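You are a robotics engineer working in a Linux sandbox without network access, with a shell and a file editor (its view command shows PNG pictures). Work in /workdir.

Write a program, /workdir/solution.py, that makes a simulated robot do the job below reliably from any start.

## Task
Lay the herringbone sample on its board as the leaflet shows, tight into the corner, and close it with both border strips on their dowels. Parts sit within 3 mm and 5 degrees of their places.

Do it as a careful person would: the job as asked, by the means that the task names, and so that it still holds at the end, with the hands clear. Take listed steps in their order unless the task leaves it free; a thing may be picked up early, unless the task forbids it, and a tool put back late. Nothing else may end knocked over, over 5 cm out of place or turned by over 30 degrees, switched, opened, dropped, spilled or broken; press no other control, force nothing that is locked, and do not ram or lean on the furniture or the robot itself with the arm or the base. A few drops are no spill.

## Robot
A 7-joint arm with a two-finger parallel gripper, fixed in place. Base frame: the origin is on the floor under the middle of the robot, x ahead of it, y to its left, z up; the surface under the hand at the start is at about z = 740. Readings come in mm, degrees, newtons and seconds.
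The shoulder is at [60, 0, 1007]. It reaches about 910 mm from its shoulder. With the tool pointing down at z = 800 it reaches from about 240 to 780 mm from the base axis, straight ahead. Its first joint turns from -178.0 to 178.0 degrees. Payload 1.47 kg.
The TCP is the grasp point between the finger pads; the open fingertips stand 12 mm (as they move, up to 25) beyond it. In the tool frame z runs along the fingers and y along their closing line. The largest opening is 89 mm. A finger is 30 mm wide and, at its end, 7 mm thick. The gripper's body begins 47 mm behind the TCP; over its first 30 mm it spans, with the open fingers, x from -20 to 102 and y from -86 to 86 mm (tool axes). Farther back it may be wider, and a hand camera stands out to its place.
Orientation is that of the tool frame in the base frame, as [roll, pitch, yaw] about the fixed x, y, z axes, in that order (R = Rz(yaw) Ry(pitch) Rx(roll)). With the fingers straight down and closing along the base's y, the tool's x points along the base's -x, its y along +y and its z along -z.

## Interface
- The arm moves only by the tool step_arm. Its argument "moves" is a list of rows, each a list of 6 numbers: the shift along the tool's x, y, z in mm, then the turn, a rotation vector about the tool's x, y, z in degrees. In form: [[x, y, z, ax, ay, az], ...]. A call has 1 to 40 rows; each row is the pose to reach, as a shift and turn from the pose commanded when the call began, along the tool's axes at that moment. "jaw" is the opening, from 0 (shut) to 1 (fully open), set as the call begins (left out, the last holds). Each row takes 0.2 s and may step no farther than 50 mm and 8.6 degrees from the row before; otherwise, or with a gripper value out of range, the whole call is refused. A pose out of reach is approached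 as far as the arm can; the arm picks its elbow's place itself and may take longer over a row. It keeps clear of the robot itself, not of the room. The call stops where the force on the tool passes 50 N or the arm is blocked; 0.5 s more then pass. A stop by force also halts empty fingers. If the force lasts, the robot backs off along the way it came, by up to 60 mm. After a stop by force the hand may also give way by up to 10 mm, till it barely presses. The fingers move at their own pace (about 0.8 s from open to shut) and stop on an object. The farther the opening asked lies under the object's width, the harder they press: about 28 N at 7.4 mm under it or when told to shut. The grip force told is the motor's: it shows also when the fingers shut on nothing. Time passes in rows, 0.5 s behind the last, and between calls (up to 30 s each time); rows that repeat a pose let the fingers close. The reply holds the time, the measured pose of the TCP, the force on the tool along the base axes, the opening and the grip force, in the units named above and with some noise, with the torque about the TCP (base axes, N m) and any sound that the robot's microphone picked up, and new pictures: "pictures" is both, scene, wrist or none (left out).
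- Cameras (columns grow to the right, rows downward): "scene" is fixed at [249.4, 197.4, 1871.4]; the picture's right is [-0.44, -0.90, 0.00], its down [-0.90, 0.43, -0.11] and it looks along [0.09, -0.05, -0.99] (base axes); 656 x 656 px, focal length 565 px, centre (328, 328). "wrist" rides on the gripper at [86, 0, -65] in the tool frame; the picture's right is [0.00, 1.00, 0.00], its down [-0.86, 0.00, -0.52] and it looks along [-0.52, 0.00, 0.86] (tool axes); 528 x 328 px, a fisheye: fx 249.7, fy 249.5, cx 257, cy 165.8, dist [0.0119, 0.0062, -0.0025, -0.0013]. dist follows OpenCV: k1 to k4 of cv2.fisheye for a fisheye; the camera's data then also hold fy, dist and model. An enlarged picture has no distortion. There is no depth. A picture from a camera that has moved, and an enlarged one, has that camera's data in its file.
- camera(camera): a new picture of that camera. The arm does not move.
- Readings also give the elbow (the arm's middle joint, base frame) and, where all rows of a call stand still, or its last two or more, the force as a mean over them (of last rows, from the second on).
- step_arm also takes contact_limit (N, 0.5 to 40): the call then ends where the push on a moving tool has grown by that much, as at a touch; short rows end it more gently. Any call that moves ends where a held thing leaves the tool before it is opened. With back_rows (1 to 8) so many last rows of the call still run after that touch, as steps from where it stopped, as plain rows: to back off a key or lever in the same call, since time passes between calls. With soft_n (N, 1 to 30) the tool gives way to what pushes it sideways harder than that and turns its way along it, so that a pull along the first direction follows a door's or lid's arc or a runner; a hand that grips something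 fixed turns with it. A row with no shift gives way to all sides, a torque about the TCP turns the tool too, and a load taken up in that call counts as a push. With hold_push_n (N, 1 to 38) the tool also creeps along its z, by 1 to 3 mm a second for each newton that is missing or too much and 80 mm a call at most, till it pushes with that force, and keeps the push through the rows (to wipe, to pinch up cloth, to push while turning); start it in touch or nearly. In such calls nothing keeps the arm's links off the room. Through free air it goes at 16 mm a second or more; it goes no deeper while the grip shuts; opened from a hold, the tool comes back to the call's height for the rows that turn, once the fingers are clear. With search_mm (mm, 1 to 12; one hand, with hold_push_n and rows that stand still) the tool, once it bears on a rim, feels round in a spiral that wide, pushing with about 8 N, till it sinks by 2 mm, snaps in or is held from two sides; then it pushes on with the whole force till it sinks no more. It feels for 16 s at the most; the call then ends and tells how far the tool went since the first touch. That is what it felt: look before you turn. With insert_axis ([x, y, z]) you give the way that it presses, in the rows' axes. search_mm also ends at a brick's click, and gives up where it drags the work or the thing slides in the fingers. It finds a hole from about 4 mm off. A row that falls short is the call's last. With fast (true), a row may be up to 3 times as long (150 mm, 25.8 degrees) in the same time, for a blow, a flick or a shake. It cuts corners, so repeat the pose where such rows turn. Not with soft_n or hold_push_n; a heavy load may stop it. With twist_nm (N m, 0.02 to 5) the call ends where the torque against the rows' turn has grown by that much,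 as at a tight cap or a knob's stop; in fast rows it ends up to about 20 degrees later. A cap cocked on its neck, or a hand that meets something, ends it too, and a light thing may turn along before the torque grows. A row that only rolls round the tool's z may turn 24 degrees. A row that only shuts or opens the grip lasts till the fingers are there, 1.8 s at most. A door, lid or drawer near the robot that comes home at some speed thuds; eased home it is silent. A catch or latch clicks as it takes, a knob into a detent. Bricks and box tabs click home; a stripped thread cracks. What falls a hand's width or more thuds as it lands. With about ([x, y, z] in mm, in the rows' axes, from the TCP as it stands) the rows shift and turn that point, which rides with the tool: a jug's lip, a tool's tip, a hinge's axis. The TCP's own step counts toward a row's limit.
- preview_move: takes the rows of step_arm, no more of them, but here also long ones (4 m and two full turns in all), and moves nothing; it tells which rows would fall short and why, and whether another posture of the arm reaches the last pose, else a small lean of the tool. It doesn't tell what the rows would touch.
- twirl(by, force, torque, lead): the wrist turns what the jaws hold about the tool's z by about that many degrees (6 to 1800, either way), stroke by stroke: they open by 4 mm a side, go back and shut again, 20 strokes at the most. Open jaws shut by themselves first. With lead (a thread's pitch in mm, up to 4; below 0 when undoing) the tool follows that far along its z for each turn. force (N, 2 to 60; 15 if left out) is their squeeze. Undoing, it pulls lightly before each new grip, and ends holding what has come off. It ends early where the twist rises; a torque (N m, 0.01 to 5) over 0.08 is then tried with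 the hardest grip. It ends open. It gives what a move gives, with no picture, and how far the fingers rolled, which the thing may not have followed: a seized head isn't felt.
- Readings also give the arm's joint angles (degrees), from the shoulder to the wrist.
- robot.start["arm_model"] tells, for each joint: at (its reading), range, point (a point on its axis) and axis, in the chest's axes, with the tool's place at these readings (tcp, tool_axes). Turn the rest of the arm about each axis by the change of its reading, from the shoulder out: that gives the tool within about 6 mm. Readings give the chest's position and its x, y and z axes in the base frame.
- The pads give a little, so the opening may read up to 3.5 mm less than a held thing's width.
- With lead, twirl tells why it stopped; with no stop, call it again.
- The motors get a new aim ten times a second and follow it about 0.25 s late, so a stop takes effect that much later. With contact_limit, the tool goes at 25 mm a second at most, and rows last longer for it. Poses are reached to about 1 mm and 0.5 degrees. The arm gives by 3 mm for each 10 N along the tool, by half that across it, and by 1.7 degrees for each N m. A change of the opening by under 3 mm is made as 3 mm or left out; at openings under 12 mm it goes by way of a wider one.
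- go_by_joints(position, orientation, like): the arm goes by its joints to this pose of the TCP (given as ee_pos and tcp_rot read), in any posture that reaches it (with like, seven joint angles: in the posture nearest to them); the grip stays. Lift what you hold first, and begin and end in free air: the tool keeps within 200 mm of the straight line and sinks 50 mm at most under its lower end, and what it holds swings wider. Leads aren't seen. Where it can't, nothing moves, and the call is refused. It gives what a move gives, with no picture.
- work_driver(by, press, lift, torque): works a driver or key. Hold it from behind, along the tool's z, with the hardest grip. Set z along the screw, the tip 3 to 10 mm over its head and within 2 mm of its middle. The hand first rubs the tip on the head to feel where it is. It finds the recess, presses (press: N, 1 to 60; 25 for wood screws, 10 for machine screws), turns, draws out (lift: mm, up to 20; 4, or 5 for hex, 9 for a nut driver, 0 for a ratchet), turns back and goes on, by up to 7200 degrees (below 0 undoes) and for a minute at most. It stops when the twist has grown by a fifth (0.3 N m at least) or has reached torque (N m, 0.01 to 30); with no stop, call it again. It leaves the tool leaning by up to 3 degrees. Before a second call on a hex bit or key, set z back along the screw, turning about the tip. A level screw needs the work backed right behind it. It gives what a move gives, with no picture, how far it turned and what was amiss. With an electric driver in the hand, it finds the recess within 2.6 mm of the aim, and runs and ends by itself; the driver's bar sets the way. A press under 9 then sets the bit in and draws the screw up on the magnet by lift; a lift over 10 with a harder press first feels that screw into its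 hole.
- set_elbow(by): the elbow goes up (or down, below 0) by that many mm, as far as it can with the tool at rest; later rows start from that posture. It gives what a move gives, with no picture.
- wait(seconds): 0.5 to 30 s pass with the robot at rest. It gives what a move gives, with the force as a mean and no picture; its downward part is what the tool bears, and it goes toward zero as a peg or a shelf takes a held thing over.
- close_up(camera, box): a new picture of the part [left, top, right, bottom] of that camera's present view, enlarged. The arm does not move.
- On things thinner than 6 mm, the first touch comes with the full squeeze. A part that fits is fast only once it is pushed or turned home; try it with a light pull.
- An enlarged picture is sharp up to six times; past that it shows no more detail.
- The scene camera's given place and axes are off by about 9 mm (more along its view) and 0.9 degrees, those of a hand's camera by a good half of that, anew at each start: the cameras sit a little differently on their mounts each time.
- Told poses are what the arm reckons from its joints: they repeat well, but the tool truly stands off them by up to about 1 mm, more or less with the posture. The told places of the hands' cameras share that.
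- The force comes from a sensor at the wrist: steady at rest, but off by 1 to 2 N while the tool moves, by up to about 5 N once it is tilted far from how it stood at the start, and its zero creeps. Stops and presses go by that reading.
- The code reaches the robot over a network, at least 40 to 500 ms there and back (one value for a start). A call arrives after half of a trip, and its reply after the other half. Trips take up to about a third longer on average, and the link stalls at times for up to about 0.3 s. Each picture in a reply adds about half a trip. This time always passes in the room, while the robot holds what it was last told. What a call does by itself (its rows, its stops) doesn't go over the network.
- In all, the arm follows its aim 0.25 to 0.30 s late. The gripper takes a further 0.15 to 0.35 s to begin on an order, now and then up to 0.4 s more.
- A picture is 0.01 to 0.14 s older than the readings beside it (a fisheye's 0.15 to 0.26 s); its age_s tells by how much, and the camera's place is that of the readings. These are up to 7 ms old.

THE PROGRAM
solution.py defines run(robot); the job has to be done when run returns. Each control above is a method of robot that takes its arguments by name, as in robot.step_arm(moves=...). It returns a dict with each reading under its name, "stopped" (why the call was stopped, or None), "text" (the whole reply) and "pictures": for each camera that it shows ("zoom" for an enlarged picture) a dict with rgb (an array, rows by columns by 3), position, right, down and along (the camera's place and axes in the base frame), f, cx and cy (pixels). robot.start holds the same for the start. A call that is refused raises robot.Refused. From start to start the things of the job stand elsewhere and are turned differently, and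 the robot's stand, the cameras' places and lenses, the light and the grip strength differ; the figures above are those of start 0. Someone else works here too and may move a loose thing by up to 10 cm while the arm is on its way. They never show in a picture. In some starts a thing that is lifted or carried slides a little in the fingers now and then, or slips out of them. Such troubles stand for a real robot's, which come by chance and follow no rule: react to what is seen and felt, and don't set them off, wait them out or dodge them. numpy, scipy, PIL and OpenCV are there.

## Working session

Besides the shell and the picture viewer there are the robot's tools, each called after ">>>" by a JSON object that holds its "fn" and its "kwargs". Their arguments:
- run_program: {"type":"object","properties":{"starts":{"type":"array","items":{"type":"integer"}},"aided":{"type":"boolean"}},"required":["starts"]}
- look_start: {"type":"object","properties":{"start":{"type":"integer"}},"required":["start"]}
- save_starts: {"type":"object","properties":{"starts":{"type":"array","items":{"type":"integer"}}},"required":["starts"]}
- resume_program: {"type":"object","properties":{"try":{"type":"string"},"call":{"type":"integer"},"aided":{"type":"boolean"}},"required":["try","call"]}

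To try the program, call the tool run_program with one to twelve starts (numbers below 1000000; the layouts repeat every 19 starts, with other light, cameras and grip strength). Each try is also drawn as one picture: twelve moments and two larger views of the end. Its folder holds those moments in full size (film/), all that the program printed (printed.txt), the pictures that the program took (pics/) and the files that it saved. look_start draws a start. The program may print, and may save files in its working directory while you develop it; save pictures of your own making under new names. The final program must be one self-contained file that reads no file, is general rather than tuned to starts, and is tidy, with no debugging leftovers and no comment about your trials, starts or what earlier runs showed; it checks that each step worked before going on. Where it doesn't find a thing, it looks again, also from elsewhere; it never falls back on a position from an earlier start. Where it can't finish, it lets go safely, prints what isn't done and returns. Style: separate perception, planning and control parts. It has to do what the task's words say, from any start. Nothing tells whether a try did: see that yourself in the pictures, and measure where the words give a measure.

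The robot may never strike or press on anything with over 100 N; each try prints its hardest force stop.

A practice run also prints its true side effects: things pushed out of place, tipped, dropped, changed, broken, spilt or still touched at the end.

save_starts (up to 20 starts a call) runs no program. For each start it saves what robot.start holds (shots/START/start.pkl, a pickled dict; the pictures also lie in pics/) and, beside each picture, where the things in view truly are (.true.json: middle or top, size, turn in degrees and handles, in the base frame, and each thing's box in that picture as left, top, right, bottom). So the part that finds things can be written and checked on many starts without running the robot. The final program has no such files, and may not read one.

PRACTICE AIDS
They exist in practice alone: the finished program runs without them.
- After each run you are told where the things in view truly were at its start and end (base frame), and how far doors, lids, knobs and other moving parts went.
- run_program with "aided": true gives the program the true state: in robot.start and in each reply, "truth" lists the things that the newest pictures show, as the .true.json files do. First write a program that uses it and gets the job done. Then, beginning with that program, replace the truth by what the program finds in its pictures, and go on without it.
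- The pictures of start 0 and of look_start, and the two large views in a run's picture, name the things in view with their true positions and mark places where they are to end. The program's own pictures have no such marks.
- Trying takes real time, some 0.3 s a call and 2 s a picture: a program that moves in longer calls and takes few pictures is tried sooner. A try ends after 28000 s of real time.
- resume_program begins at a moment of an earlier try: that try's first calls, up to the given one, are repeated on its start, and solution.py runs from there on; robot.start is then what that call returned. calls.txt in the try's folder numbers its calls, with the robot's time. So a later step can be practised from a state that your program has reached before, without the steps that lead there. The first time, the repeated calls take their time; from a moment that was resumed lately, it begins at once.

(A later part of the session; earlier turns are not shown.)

>>> {"fn": "run_program", "kwargs": {"starts": [0], "aided": true}}

```text
start 0: the program ran to its end; ended at 10 s after 10 calls; force stops 0; side effects: none; picture: runs/002_start0/film.png
truly, at the start (base frame, mm): long oak block middle [303.0, 451.0, 749.0], turned -78.0 degrees; square walnut block middle [655.0, -148.0, 749.0], turned -81.0 degrees; long walnut block middle [292.0, -330.0, 749.0], turned 58.0 degrees; long oak block middle [378.0, 414.0, 749.0], turned -88.0 degrees; square oak block middle [283.0, 65.0, 749.0], turned -174.0 degrees; short walnut block middle [457.0, -178.0, 749.0], turned -8.0 degrees; long walnut block middle [379.0, -366.0, 749.0], turned -91.0 degrees; long oak block middle [489.0, 428.0, 749.0], turned -110.0 degrees; short oak block middle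 [290.0, 221.0, 749.0], turned 95.0 degrees; long walnut block middle [454.0, -281.0, 749.0], turned 83.0 degrees; long walnut block middle [518.0, -355.0, 749.0], turned -89.0 degrees; long oak block middle [488.0, 228.0, 749.0], turned -152.0 degrees; short walnut block middle [320.0, -191.0, 749.0], turned -59.0 degrees; short oak block middle [648.0, 331.0, 749.0], turned 108.0 degrees; square walnut block middle [651.0, -284.0, 749.0], turned 137.0 degrees; square oak block middle [327.0, 305.0, 749.0], turned 16.0 degrees
truly, at the end (base frame, mm): long oak block middle [303.0, 451.0, 749.0], turned -78.0 degrees; square walnut block middle [655.0, -148.0, 749.0], turned -81.0 degrees; long walnut block middle [292.0, -330.0, 749.0], turned 58.0 degrees; long oak block middle [378.0, 414.0, 749.0], turned -88.0 degrees; square oak block middle [283.0, 65.0, 749.0], turned -174.0 degrees; short walnut block middle [457.0, -178.0, 749.0], turned -8.0 degrees; long walnut block middle [379.0, -366.0, 749.0], turned -91.0 degrees; long oak block middle [489.0, 428.0, 749.0], turned -110.0 degrees; short oak block middle [290.0, 221.0, 749.0], turned 95.0 degrees; long walnut block middle [454.0, -281.0, 749.0], turned 83.0 degrees; long walnut block middle [518.0, -355.0, 749.0], turned -89.0 degrees; long oak block middle [488.0, 228.0, 749.0], turned -152.0 degrees; short walnut block middle [320.0, -191.0, 749.0], turned -59.0 degrees; short oak block middle [648.0, 331.0, 749.0], turned 108.0 degrees; square walnut block middle [651.0, -284.0, 749.0], turned 137.0 degrees; square oak block middle [327.0, 305.0, 749.0], turned 16.0 degrees
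time: 2.4
ee_pos: [429.3, -0.0, 1000.3]
tcp_rot: [-179.9, 0.0, 180.0]
force: [-0.1, 0.1, 0.2]
mean force: [0.18, -0.42, 0.05]
ft_torque: [-0.02, -0.02, 0.0]
gripper_width: 88.9
grip_force: 0.1
joint angles: [15.4, -21.2, -13.5, 131.8, -5.3, 68.9, -175.3]
elbow: [6.9, -26.9, 1299.3]
joints allow a turn about the tool's z of: [360.0, 0.0]
chest position: [-0.0, -0.0, 1006.9]
chest axes: [[1.0, 0.0, 0.0], [0.0, 1.0, 0.0], [0.0, 0.0, 1.0]]
time: 4.2
ee_pos: [519.4, -0.4, 1000.2]
tcp_rot: [-180.0, 20.0, 180.0]
force: [-0.1, 0.2, 0.0]
mean force: [0.38, 0.1, -0.13]
ft_torque: [-0.02, -0.03, 0.0]
gripper_width: 88.9
grip_force: 0.3
joint angles: [15.5, -17.2, -14.7, 135.3, -6.8, 41.6, -175.0]
elbow: [27.0, -22.9, 1301.9]
joints allow a turn about the tool's z of: [360.0, 0.0]
chest position: [-0.0, -0.0, 1006.9]
chest axes: [[1.0, 0.0, 0.0], [0.0, 1.0, 0.0], [0.0, 0.0, 1.0]]
1.49 times; it has an f, cx and cy of its own
3.13 times; it has an f, cx and cy of its own
3.26 times; it has an f, cx and cy of its own
2.91 times; it has an f, cx and cy of its own
2.82 times; it has an f, cx and cy of its own
time: 7.9
ee_pos: [429.4, -0.1, 999.6]
tcp_rot: [-180.0, -25.0, 179.9]
force: [-0.1, 0.1, -0.2]
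mean force: [0.06, 0.03, -0.22]
ft_torque: [-0.03, 0.01, 0.01]
gripper_width: 88.9
grip_force: 0.1
joint angles: [97.5, -7.1, -94.2, 109.1, -5.0, 95.3, -174.4]
elbow: [117.0, -32.9, 1296.8]
joints allow a turn about the tool's z of: [350.0, -70.0]
chest position: [-0.0, -0.0, 1006.9]
chest axes: [[1.0, 0.0, 0.0], [0.0, 1.0, 0.0], [0.0, 0.0, 1.0]]
{'position': array([3.788e+02, 2.000e-01, 1.095e+03]), 'right': array([0.0025, 1.    , 0.0019]), 'down': array([ 0.9944, -0.0028,  0.106 ]), 'along': array([ 0.106 ,  0.0017, -0.9944]), 'f': 280.1, 'cx': 247.8, 'cy': 268.0, 'age_s': 0.177} (528, 528, 3)
time: 10.1
ee_pos: [429.4, 0.2, 1000.0]
tcp_rot: [-180.0, 0.0, 179.7]
force: [0.0, 0.1, -0.1]
mean force: [0.03, 0.03, -0.07]
ft_torque: [-0.01, 0.0, 0.0]
gripper_width: 0.0
grip_force: 18.9
joint angles: [61.4, -35.1, -50.1, 130.5, -27.1, 75.5, -155.4]
elbow: [27.9, -143.0, 1266.0]
joints allow a turn about the tool's z of: [360.0, -50.0]
chest position: [-0.0, -0.0, 1006.9]
chest axes: [[1.0, 0.0, 0.0], [0.0, 1.0, 0.0], [0.0, 0.0, 1.0]]
```

```bash
cd /workdir; ls -R runs/002_start0 | head -60; cat runs/002_start0/calls.txt; ls . pics
```

```text
runs/002_start0:
calls.txt
explore.pkl
film
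film.png
pics
printed.txt
solution.py

runs/002_start0/film:
00_0s.png
01_0s.png
02_2s.png
03_2s.png
04_2s.png
05_2s.png
06_8s.png
07_8s.png
08_8s.png
09_8s.png
10_10s.png
11_10s.png

runs/002_start0/pics:
000_scene.json
000_scene.png
000_wrist.json
000_wrist.png
001_scene.json
001_scene.png
001_wrist.json
001_wrist.png
002_wrist.json
002_wrist.png
003_zoom.json
003_zoom.png
004_zoom.json
004_zoom.png
005_zoom.json
005_zoom.png
006_zoom.json
006_zoom.png
007_zoom.json
007_zoom.png
008_wrist.json
008_wrist.png
010_zoom.json
010_zoom.png
011_wrist.json
011_wrist.png
1 2.4 s step_arm
2 4.2 s step_arm
3 4.4 s close_up
4 4.6 s close_up
5 4.8 s close_up
6 5.1 s close_up
7 5.5 s close_up
8 7.9 s step_arm
9 8.1 s close_up
10 10.1 s step_arm
.:
pics
runs
shots
solution.py
start0
v

pics:
```

View /workdir/runs/002_start0/film.png

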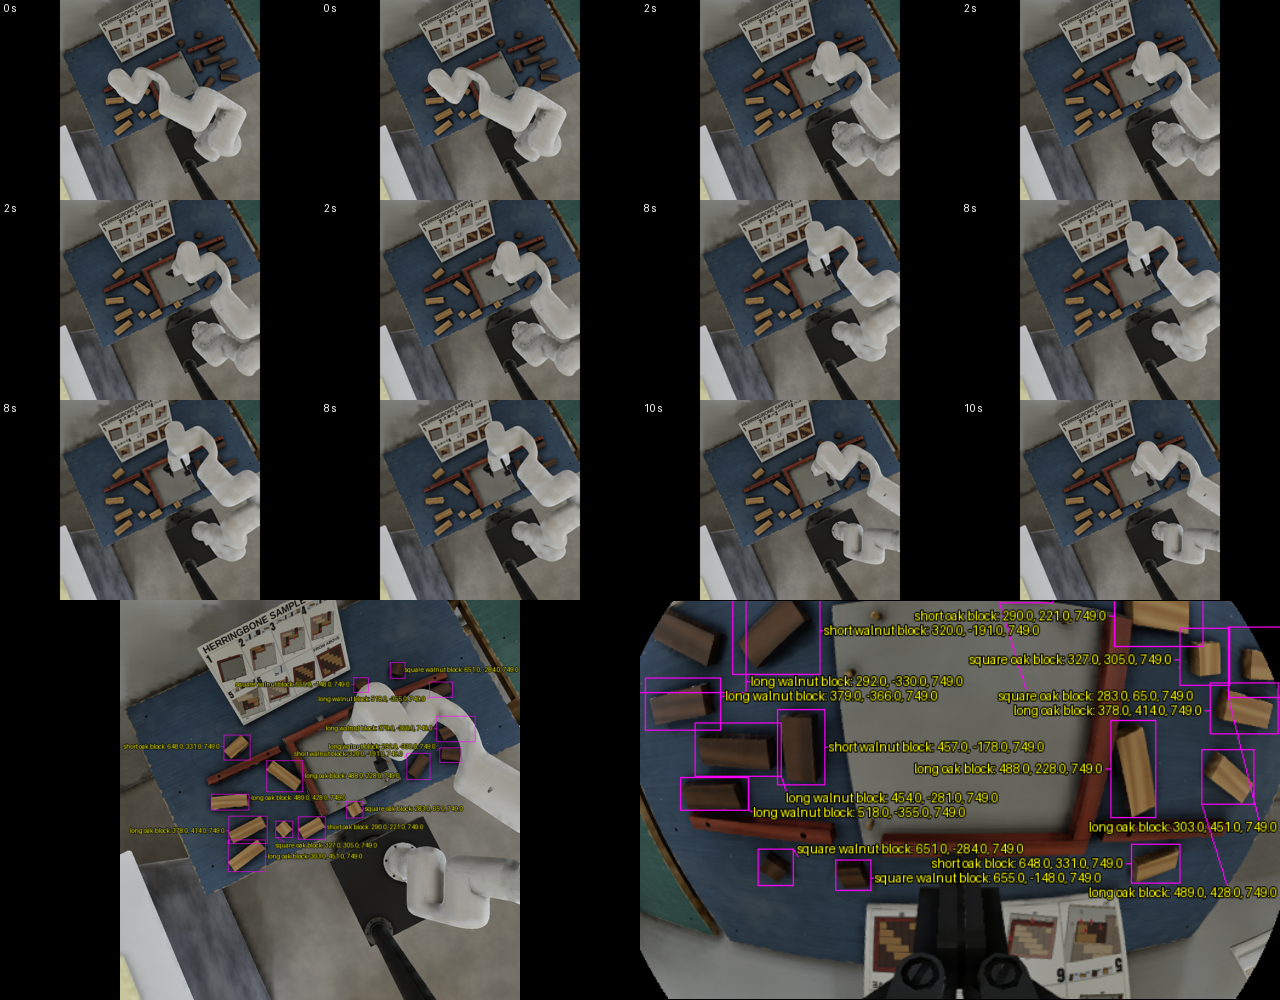

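```bash
cd /workdir; python3 -c "
import cv2,numpy as np
p='runs/002_start0/pics/'
ims=[cv2.imread(p+n+'.png') for n in ['002_wrist','003_zoom','004_zoom','005_zoom','006_zoom','007_zoom','008_wrist','010_zoom']]
print([i.shape for i in ims])
o=np.zeros((1060,528*4,3),np.uint8)
for i,x in enumerate(ims):
    x=x[::-1,::-1]
    o[(i//4)*530:(i//4)*530+x.shape[0],(i%4)*528:(i%4)*528+x.shape[1]]=x
cv2.imwrite('v/a.png',o)
"
```

```text
[(328, 528, 3), (528, 528, 3), (528, 528, 3), (528, 528, 3), (528, 528, 3), (528, 528, 3), (328, 528, 3), (528, 528, 3)]
```

View /workdir/v/a.png

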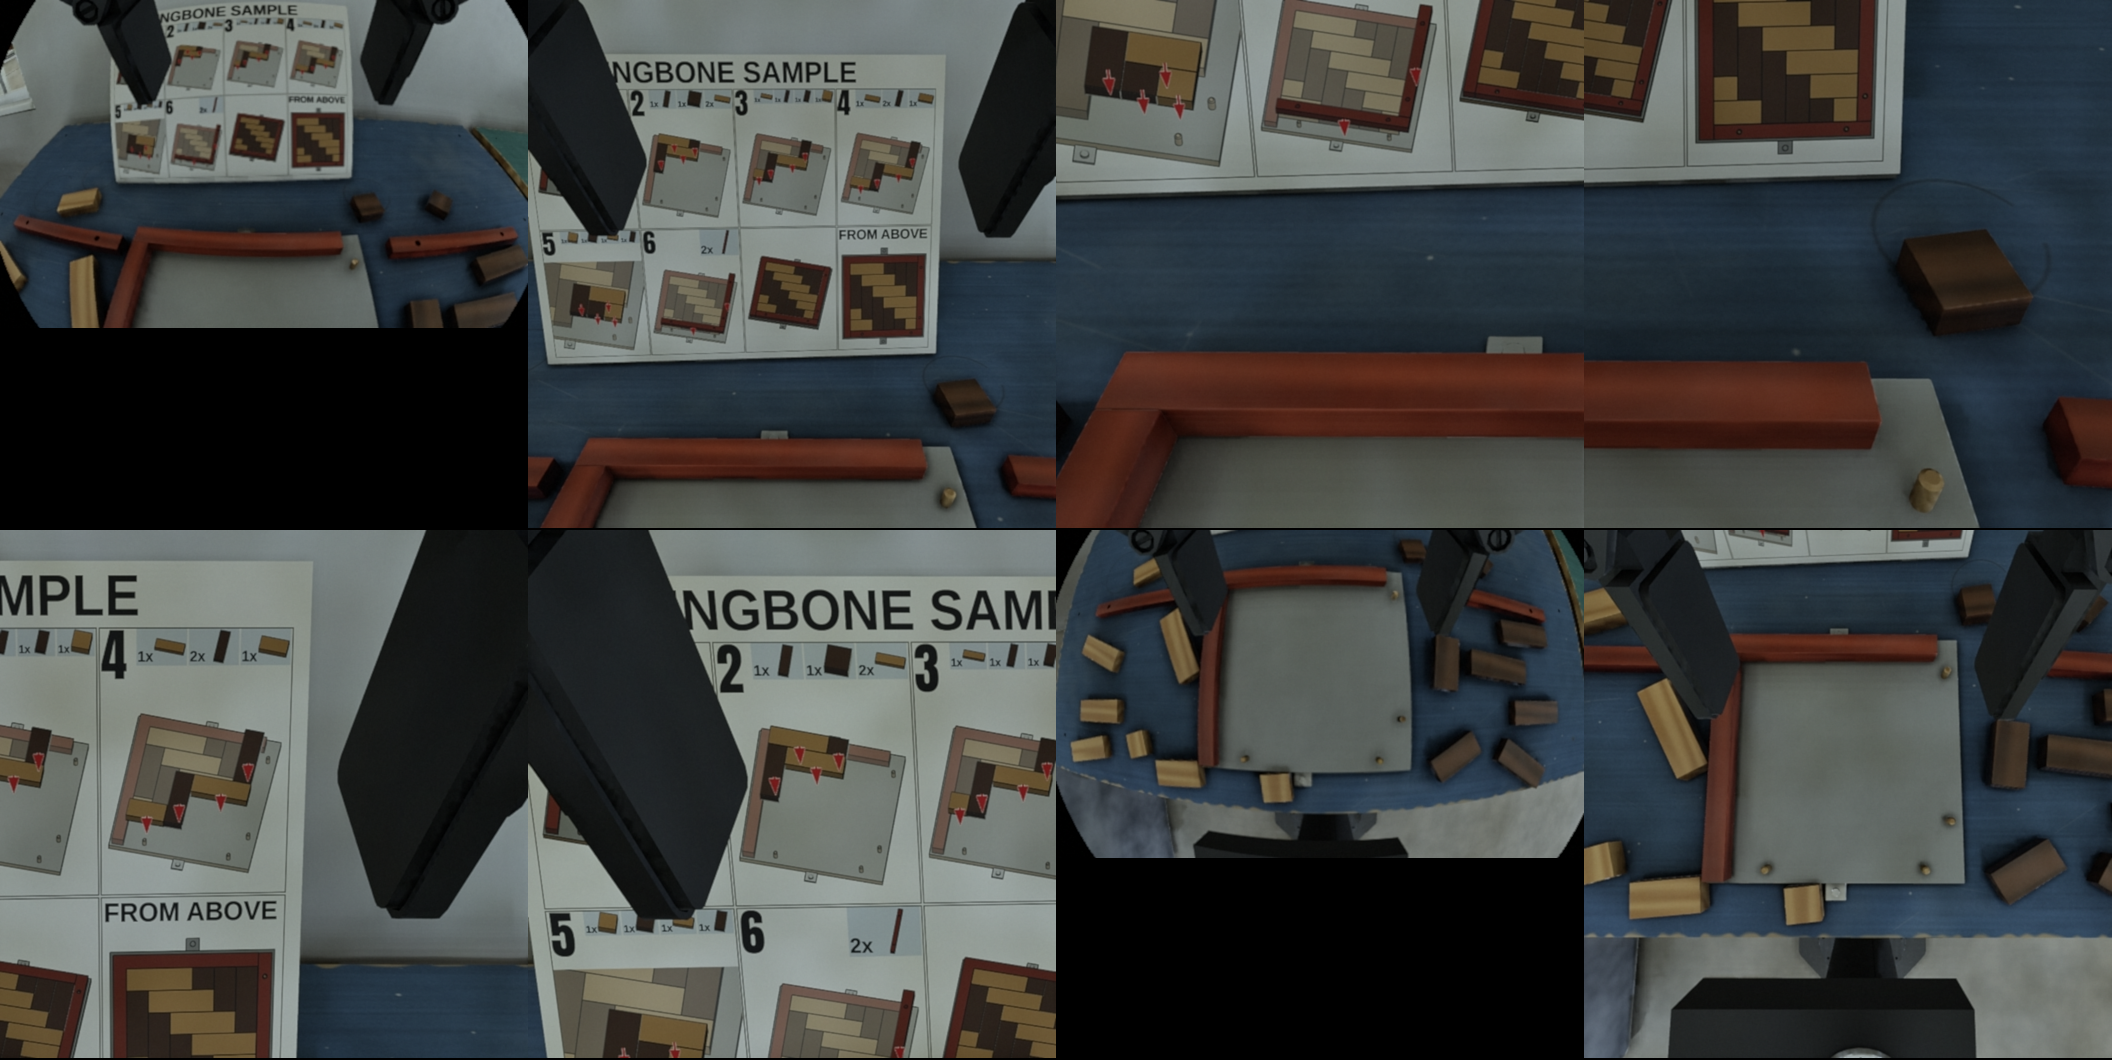

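```bash
cd /workdir; cat > solution.py <<'E'
import numpy as np, pickle, cv2
from scipy.spatial.transform import Rotation as Ro

def run(robot):
    st = robot.start
    P = np.array(st['ee_pos']); R = Ro.from_euler('xyz', st['tcp_rot'], degrees=True).as_matrix()
    def go(p, Rn, **kw):
        nonlocal P, R
        d = R.T @ (np.array(p) - P); rv = Ro.from_matrix(R.T @ Rn).as_rotvec(degrees=True)
        n = int(max(np.linalg.norm(d) / 45, np.linalg.norm(rv) / 8, 1)) + 1
        rows = [list(map(float, np.r_[d, rv] * (i + 1) / n)) for i in range(n)]
        rows += [rows[-1]] * 2
        r = robot.step_arm(moves=rows, **kw)
        P, R = np.array(p, float), Rn
        return r
    def down(yaw, pitch=0):
        return Ro.from_euler('z', yaw, degrees=True).as_matrix() @ Ro.from_euler('y', pitch, degrees=True).as_matrix() @ np.diag([-1., 1, -1])
    out = {}
    r = go([600, 50, 1050], down(0, -30), pictures='wrist'); out['b'] = r
    k=0
    for y in (110,190):
        for x in (130,190,250,310):
            out['z%d' % k] = robot.close_up(camera='wrist', box=[x-10,y-10,x+80,y+80]); k+=1
    pickle.dump(out, open('explore.pkl', 'wb'))
E
```

```text
(no output)
```

>>> {"fn": "run_program", "kwargs": {"starts": [0]}}

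```text
start 0: the program ran to its end; ended at 4 s after 9 calls; force stops 0; side effects: none; picture: runs/003_start0/film.png
truly, at the start (base frame, mm): long oak block middle [303.0, 451.0, 749.0], turned -78.0 degrees; square walnut block middle [655.0, -148.0, 749.0], turned -81.0 degrees; long walnut block middle [292.0, -330.0, 749.0], turned 58.0 degrees; long oak block middle [378.0, 414.0, 749.0], turned -88.0 degrees; square oak block middle [283.0, 65.0, 749.0], turned -174.0 degrees; short walnut block middle [457.0, -178.0, 749.0], turned -8.0 degrees; long walnut block middle [379.0, -366.0, 749.0], turned -91.0 degrees; long oak block middle [489.0, 428.0, 749.0], turned -110.0 degrees; short oak block middle [290.0, 221.0, 749.0], turned 95.0 degrees; long walnut block middle [454.0, -281.0, 749.0], turned 83.0 degrees; long walnut block middle [518.0, -355.0, 749.0], turned -89.0 degrees; long oak block middle [488.0, 228.0, 749.0], turned -152.0 degrees; short walnut block middle [320.0, -191.0, 749.0], turned -59.0 degrees; short oak block middle [648.0, 331.0, 749.0], turned 108.0 degrees; square walnut block middle [651.0, -284.0, 749.0], turned 137.0 degrees; square oak block middle [327.0, 305.0, 749.0], turned 16.0 degrees
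truly, at the end (base frame, mm): long oak block middle [303.0, 451.0, 749.0], turned -78.0 degrees; square walnut block middle [655.0, -148.0, 749.0], turned -81.0 degrees; long walnut block middle [292.0, -330.0, 749.0], turned 58.0 degrees; long oak block middle [378.0, 414.0, 749.0], turned -88.0 degrees; square oak block middle [283.0, 65.0, 749.0], turned -174.0 degrees; short walnut block middle [457.0, -178.0, 749.0], turned -8.0 degrees; long walnut block middle [379.0, -366.0, 749.0], turned -91.0 degrees; long oak block middle [489.0, 428.0, 749.0], turned -110.0 degrees; short oak block middle [290.0, 221.0, 749.0], turned 95.0 degrees; long walnut block middle [454.0, -281.0, 749.0], turned 83.0 degrees; long walnut block middle [518.0, -355.0, 749.0], turned -89.0 degrees; long oak block middle [488.0, 228.0, 749.0], turned -152.0 degrees; short walnut block middle [320.0, -191.0, 749.0], turned -59.0 degrees; short oak block middle [648.0, 331.0, 749.0], turned 108.0 degrees; square walnut block middle [651.0, -284.0, 749.0], turned 137.0 degrees; square oak block middle [327.0, 305.0, 749.0], turned 16.0 degrees
```

```bash
cd /workdir; python3 -c "
import cv2,numpy as np,glob
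p='runs/003_start0/pics/'
ims=[cv2.imread(n) for n in sorted(glob.glob(p+'*zoom.png'))][::-1]
o=np.zeros((1060,528*4,3),np.uint8)
for i,x in enumerate(ims):
    x=x[::-1,::-1]
    o[(i//4)*530:(i//4)*530+x.shape[0],(i%4)*528:(i%4)*528+x.shape[1]]=x
cv2.imwrite('v/a.png',cv2.convertScaleAbs(o,alpha=1.5))
"
```

```text
(no output)
```

View /workdir/v/a.png

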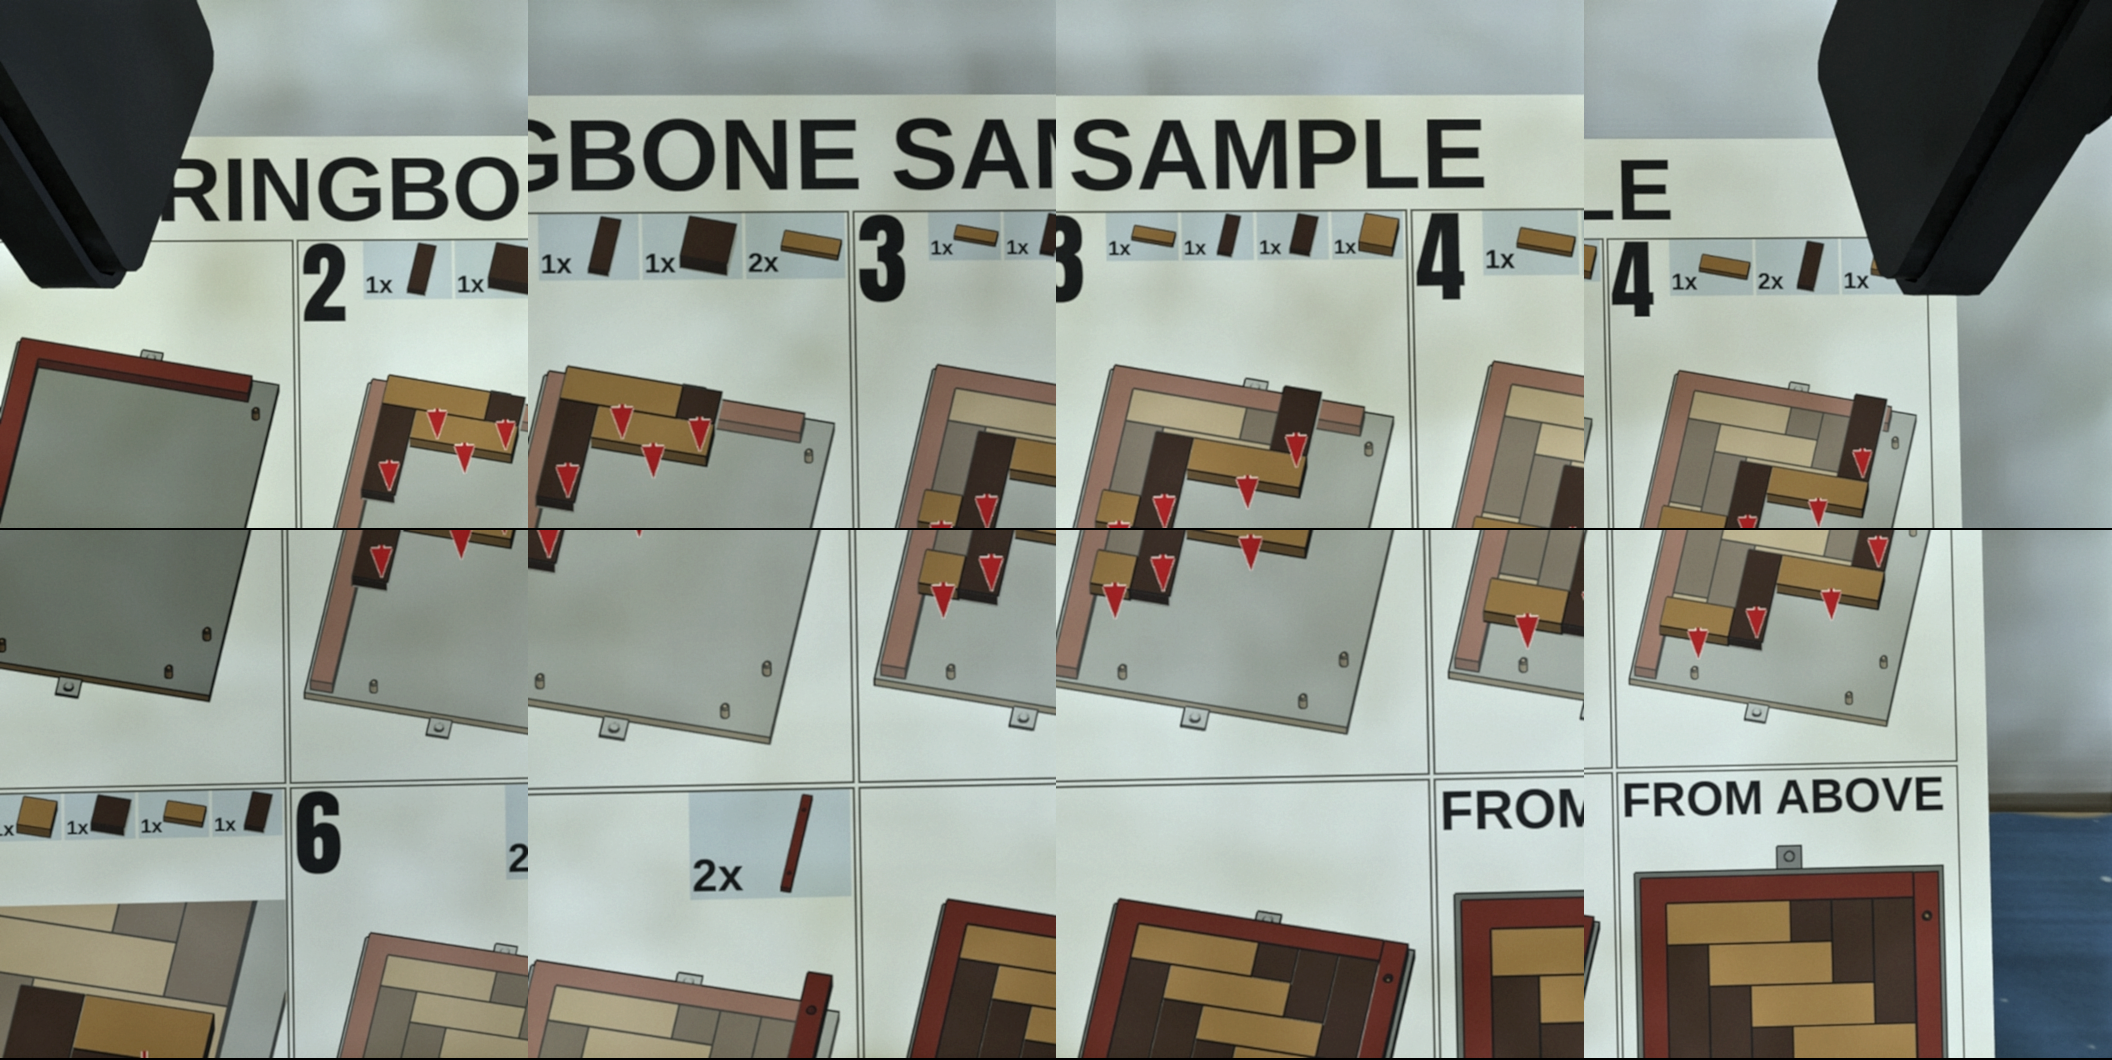

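```bash
cd /workdir; cat > base.py <<'E'
import numpy as np, pickle, cv2
from scipy.spatial.transform import Rotation as Ro

def down(yaw, pitch=0):
    """tool x (camera side) along azimuth yaw; pitch>0 swings the fingers toward the camera side"""
    return Ro.from_euler('z', yaw, degrees=True).as_matrix() @ np.diag([1., -1, -1]) @ Ro.from_euler('y', pitch, degrees=True).as_matrix()

class Arm:
    def __init__(s, robot):
        s.robot = robot; s.take(robot.start)
    def take(s, r):
        s.r = r; s.P = np.array(r['ee_pos']); s.R = Ro.from_euler('xyz', r['tcp_rot'], degrees=True).as_matrix(); return r
    def go(s, p, Rn=None, step=45, hold=2, **kw):
        Rn = s.R if Rn is None else Rn
        d = s.R.T @ (np.array(p) - s.P); rv = Ro.from_matrix(s.R.T @ Rn).as_rotvec(degrees=True)
        n = int(max(np.linalg.norm(d) / step, np.linalg.norm(rv) / 8)) + 1
        rows = [list(map(float, np.r_[d, rv] * (i + 1) / n)) for i in range(n)]
        rows += [rows[-1]] * hold
        return s.take(s.robot.step_arm(moves=rows, **kw))
    def joints(s, p, R, like):
        return s.take(s.robot.go_by_joints(position=list(map(float,p)), orientation=list(map(float,Ro.from_matrix(R).as_euler('xyz', degrees=True))), like=like))
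    def zoom(s, pts, cam='wrist', pic=None):
        pts = np.array(pts, float)
        if cam == 'wrist':
            c = s.P + s.R @ [86, 0, -65]
            A = np.array([[0, 1, 0], [-.856, 0, -.517], [-.517, 0, .856]]) @ s.R.T
            q = (pts - c) @ A.T
            r = np.hypot(q[:, 0], q[:, 1]); th = np.arctan2(r, q[:, 2])
            uv = q[:, :2] / r[:, None] * th[:, None] * 249.7 + [257, 165.8]
            W, H = 528, 328
        else:
            p = s.robot.start['pictures']['scene']
            q = (pts - p['position']) @ np.array([p['right'], p['down'], p['along']]).T
            uv = q[:, :2] / q[:, 2:] * p['f'] + [p['cx'], p['cy']]; W = H = 656
        lo = np.clip(uv.min(0), 0, [W, H]); hi = np.clip(uv.max(0), 0, [W, H])
        box = [int(lo[0]), int(lo[1]), int(hi[0]), int(hi[1])]
        r = s.robot.close_up(camera=cam, box=box)
        z = dict(r['pictures']['zoom']); z.update(P=s.P, R=s.R, box=box, q=s.r['joint angles'], truth=r.get('truth'))
        return z
E
cat base.py > solution.py; cat >> solution.py <<'E'

def box(c, h):
    return [[c[0]+a*h, c[1]+b*h, c[2]] for a in (-1,1) for b in (-1,1)]

def run(robot):
    a = Arm(robot); out = []
    r = a.joints([430, 30, 1000], down(0), [0, -10, 0, 120, 0, 70, 0]); print(r['text'])
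    C = np.array([450, 30, 760.])
    for yaw, pitch, d in [(0, 31, 330), (90, 10, 330), (150, 0, 330), (90,31,300), (-90, 10, 330), (-150, 10, 330), (0,0,330)]:
        R = down(yaw, pitch)
        al = R @ [-.517, 0, .856]
        p = C - al * d - R @ [86, 0, -65]
        if abs(yaw - getattr(a,'yaw',0)) > 170: a.go([430,30,1000], down(0))
        a.yaw = yaw
        r = a.go(p, R, hold=3); print(yaw, np.round(p,1), r['ee_pos'], r['tcp_rot'], r['joint angles'], r['stopped'])
        out.append(a.zoom(box(C, 160)))
        if pitch<31:
          for c in ([570,150,760],[570,-95,760],[330,150,760],[330,-85,760]):
            out.append(a.zoom(box(c, 55)))
    for c in ([590,-200,760],[590,-400,760],[590,280,760],[590,470,760]):
        R = down(90 if c[1]>0 else -90, 15); al = R @ [-.517, 0, .856]
        if c[1]==280: a.go([430,30,1000], down(0))
        a.go(np.array(c) - al * 220 - R @ [86, 0, -65], R, hold=3)
        out.append(a.zoom(box(c, 90)))
    a.go([450,30,900], down(0))
    for jaw in (1, .8, .6, .5, .45, .3, .2, 0):
        a.go([450,30,790], down(0), jaw=jaw, hold=4)
        r = a.go([450,30,750], step=2, hold=0, contact_limit=4)
        print(jaw, r['gripper_width'], r['ee_pos'], r['force'], r['stopped'])
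        r = a.take(robot.wait(seconds=0.5)); print('  ', r['ee_pos'], r['force'])
    print(r['text'])
    a.go([450,30,790]);
    r = a.go([450,-200,800], step=10, jaw=0.5)
    out.append(a.zoom(box([450,-200,850],120), 'scene'))
    pickle.dump(out, open('explore.pkl', 'wb'))
E
```

```text
(no output)
```

>>> {"fn": "run_program", "kwargs": {"starts": [10], "aided": true}}

```text
start 10: the program ran to its end; ended at 105 s after 73 calls; force stops 0; side effects: none; picture: runs/004_start10/film.png
truly, at the start (base frame, mm): long oak block middle [254.0, 437.0, 749.0], turned -81.0 degrees; square walnut block middle [446.0, -126.0, 749.0], turned -110.0 degrees; long walnut block middle [239.0, -338.0, 749.0], turned -99.0 degrees; long oak block middle [328.0, 475.0, 749.0], turned -91.0 degrees; square oak block middle [476.0, 448.0, 749.0], turned -154.0 degrees; short walnut block middle [244.0, -103.0, 749.0], turned 7.0 degrees; long walnut block middle [307.0, -287.0, 749.0], turned -92.0 degrees; long oak block middle [405.0, 440.0, 749.0], turned -92.0 degrees; short oak block middle [239.0, 303.0, 749.0], turned 32.0 degrees; long walnut block middle [387.0, -407.0, 749.0], turned 88.0 degrees; long walnut block middle [449.0, -330.0, 749.0], turned -94.0 degrees; long oak block middle [668.0, 325.0, 749.0], turned -28.0 degrees; short walnut block middle [324.0, -165.0, 749.0], turned -91.0 degrees; short oak block middle [352.0, 311.0, 749.0], turned -90.0 degrees; square walnut block middle [424.0, -210.0, 749.0], turned -37.0 degrees; square oak block middle [479.0, 291.0, 749.0], turned 25.0 degrees
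truly, at the end (base frame, mm): long oak block middle [254.0, 437.0, 749.0], turned -81.0 degrees; square walnut block middle [446.0, -126.0, 749.0], turned -110.0 degrees; long walnut block middle [239.0, -338.0, 749.0], turned -99.0 degrees; long oak block middle [328.0, 475.0, 749.0], turned -91.0 degrees; square oak block middle [476.0, 448.0, 749.0], turned -154.0 degrees; short walnut block middle [244.0, -103.0, 749.0], turned 7.0 degrees; long walnut block middle [307.0, -287.0, 749.0], turned -92.0 degrees; long oak block middle [405.0, 440.0, 749.0], turned -92.0 degrees; short oak block middle [239.0, 303.0, 749.0], turned 32.0 degrees; long walnut block middle [387.0, -407.0, 749.0], turned 88.0 degrees; long walnut block middle [449.0, -330.0, 749.0], turned -94.0 degrees; long oak block middle [668.0, 325.0, 749.0], turned -28.0 degrees; short walnut block middle [324.0, -165.0, 749.0], turned -91.0 degrees; short oak block middle [352.0, 311.0, 749.0], turned -90.0 degrees; square walnut block middle [424.0, -210.0, 749.0], turned -37.0 degrees; square oak block middle [479.0, 291.0, 749.0], turned 25.0 degrees
0.5   7.2 988.9] [410.5, 8.0, 988.9] [-179.8, -9.7, -149.9] [-7.4, -17.1, 10.3, 129.2, -1.7, 76.1, 152.7] None
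0 [534.6  30.  977.5] [534.3, 29.2, 977.1] [-179.8, 0.0, 0.0] [1.9, 0.7, 1.5, 114.4, 0.2, 64.8, 3.4] None
1 88.7 [450.6, 29.7, 764.4] [-0.2, -0.4, 0.2] stopped in row 15: the force on the tool changed by as much as was asked; the commanded pose now lies on the row's line, as far along as the tool got
   [450.5, 29.7, 764.4] [0.2, -0.1, 0.1]
0.8 70.9 [450.0, 30.0, 770.5] [-0.6, -0.4, 0.6] stopped in row 12: the force on the tool changed by as much as was asked; the commanded pose now lies on the row's line, as far along as the tool got
   [450.0, 30.0, 770.5] [-0.5, -0.4, 0.5]
0.6 52.8 [450.0, 30.1, 774.6] [-0.3, 0.1, 0.6] stopped in row 10: the force on the tool changed by as much as was asked; the commanded pose now lies on the row's line, as far along as the tool got
   [449.9, 30.1, 774.6] [-0.2, 0.1, 0.4]
0.5 44.1 [449.6, 30.2, 775.8] [-0.4, -0.1, -0.1] stopped in row 9: the force on the tool changed by as much as was asked; the commanded pose now lies on the row's line, as far along as the tool got
   [449.7, 30.2, 775.8] [-0.3, -0.1, -0.3]
0.45 40.1 [449.6, 30.3, 776.1] [-0.7, -0.5, 0.8] stopped in row 9: the force on the tool changed by as much as was asked; the commanded pose now lies on the row's line, as far along as the tool got
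   [449.8, 30.3, 776.1] [-0.3, -0.2, 0.1]
0.3 26.8 [450.1, 29.7, 777.0] [-0.2, -0.2, 0.0] stopped in row 8: the force on the tool changed by as much as was asked; the commanded pose now lies on the row's line, as far along as the tool got
   [450.2, 29.7, 777.1] [-0.3, -0.1, -0.3]
0.2 18.1 [449.5, 29.9, 777.4] [-0.4, 0.2, 0.3] stopped in row 9: the force on the tool changed by as much as was asked; the commanded pose now lies on the row's line, as far along as the tool got
   [449.7, 29.9, 777.4] [0.0, 0.1, 0.0]
0 0.0 [450.2, 29.8, 776.4] [-0.5, -0.1, 0.6] stopped in row 9: the force on the tool changed by as much as was asked; the commanded pose now lies on the row's line, as far along as the tool got
   [450.4, 29.8, 776.4] [-0.3, -0.1, 0.0]
time: 97.4
ee_pos: [450.4, 29.8, 776.4]
tcp_rot: [179.9, 0.2, -0.3]
force: [-0.3, -0.1, 0.0]
mean force: [-0.3, -0.14, -0.03]
ft_torque: [0.02, -0.03, 0.0]
gripper_width: 0.0
grip_force: 22.4
joint angles: [10.9, 7.3, -6.3, 145.2, 1.6, 27.9, 3.6]
elbow: [148.0, 10.9, 1291.1]
chest position: [0.0, 0.1, 1007.0]
chest axes: [[1.0, 0.0, 0.0], [0.0, 1.0, 0.0], [0.0, 0.0, 1.0]]
```

```bash
cd /workdir; head -c 1700 runs/004_start10/printed.txt; python3 -c "
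import cv2,numpy as np,pickle
out=pickle.load(open('runs/004_start10/explore.pkl','rb'))
print(len(out),[round(z['f']) for z in out])
sel=[0,1,2,3,4,5,len(out)-5,len(out)-4,len(out)-3,len(out)-2,len(out)-1,6]
o=np.zeros((530*3,528*4,3),np.uint8)
for i,k in enumerate(sel):
    x=cv2.resize(out[k]['rgb'][...,::-1],(528,528))
    o[(i//4)*530:(i//4)*530+x.shape[0],(i%4)*528:(i%4)*528+x.shape[1]]=x
cv2.imwrite('v/a.png',cv2.convertScaleAbs(o,alpha=1.3))
"
```

```text
time: 3.8
ee_pos: [430.1, 29.5, 999.3]
tcp_rot: [-179.8, 0.1, -0.1]
force: [-0.1, 0.2, -0.1]
ft_torque: [-0.02, -0.01, 0.0]
gripper_width: 88.7
grip_force: 0.1
joint angles: [2.6, -20.1, 1.6, 131.7, 0.8, 68.5, 3.9]
elbow: [8.9, -1.1, 1300.0]
chest position: [0.0, 0.1, 1007.0]
chest axes: [[1.0, 0.0, 0.0], [0.0, 1.0, 0.0], [0.0, 0.0, 1.0]]
0 [410.5  30.  990. ] [410.0, 30.0, 990.6] [179.9, -31.2, 0.0] [2.7, -48.2, 3.8, 163.8, -0.7, 33.3, 6.5] None
90 [450.   75.6 988.9] [450.3, 75.7, 988.8] [-179.8, -10.0, 90.1] [36.9, -17.7, -28.3, 130.1, 1.8, 64.1, -81.3] None
150 [376.7  72.3 977.5] [376.7, 73.2, 977.4] [-179.9, 0.3, 149.9] [43.2, -32.6, -25.7, 142.1, -14.9, 68.5, -123.2] None
90 [450.   -9.6 960. ] [450.4, -10.6, 960.1] [-179.9, -31.2, 90.0] [37.7, -14.4, -52.1, 130.7, 20.7, 67.1, -112.4] None
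-90 [450.  -15.6 988.9] [450.2, -16.0, 988.7] [179.6, -9.9, -90.1] [-3.8, -15.6, 6.3, 129.7, -8.9, 66.8, 95.9] None
-150 [410.5   7.2 988.9] [410.5, 8.0, 988.9] [-179.8, -9.7, -149.9] [-7.4, -17.1, 10.3, 129.2, -1.7, 76.1, 152.7] None
0 [534.6  30.  977.5] [534.3, 29.2, 977.1] [-179.8, 0.0, 0.0] [1.9, 0.7, 1.5, 114.4, 0.2, 64.8, 3.4] None
1 88.7 [450.6, 29.7, 764.4] [-0.2, -0.4, 0.2] stopped in row 15: the force on the tool changed by as much as was asked; the commanded pose now lies on the row's line, as far along as the tool got
   [450.5, 29.7, 764.4] [0.2, -0.1, 0.1]
0.8 70.9 [450.0, 30.0, 770.5] [-0.6, -0.4, 0.6] stopped in row 12: the force on the tool changed by as much as was asked; the commanded pose now lies on the row's line, as far along as the tool got
   [450.0, 30.0, 770.5] [-0.5, -0.4, 0.5]
0.6 52.8 [450.0, 30.1, 774.6] [-0.3, 0.1, 0.6] stopped in row 10: the forc32 [548, 453, 1077, 1473, 1079, 1471, 332, 1311, 1396, 809, 957, 496, 451, 1469, 1058, 1479, 1108, 333, 1309, 1241, 999, 885, 411, 1002, 990, 1510, 1546, 575, 575, 575, 578, 2318]
```

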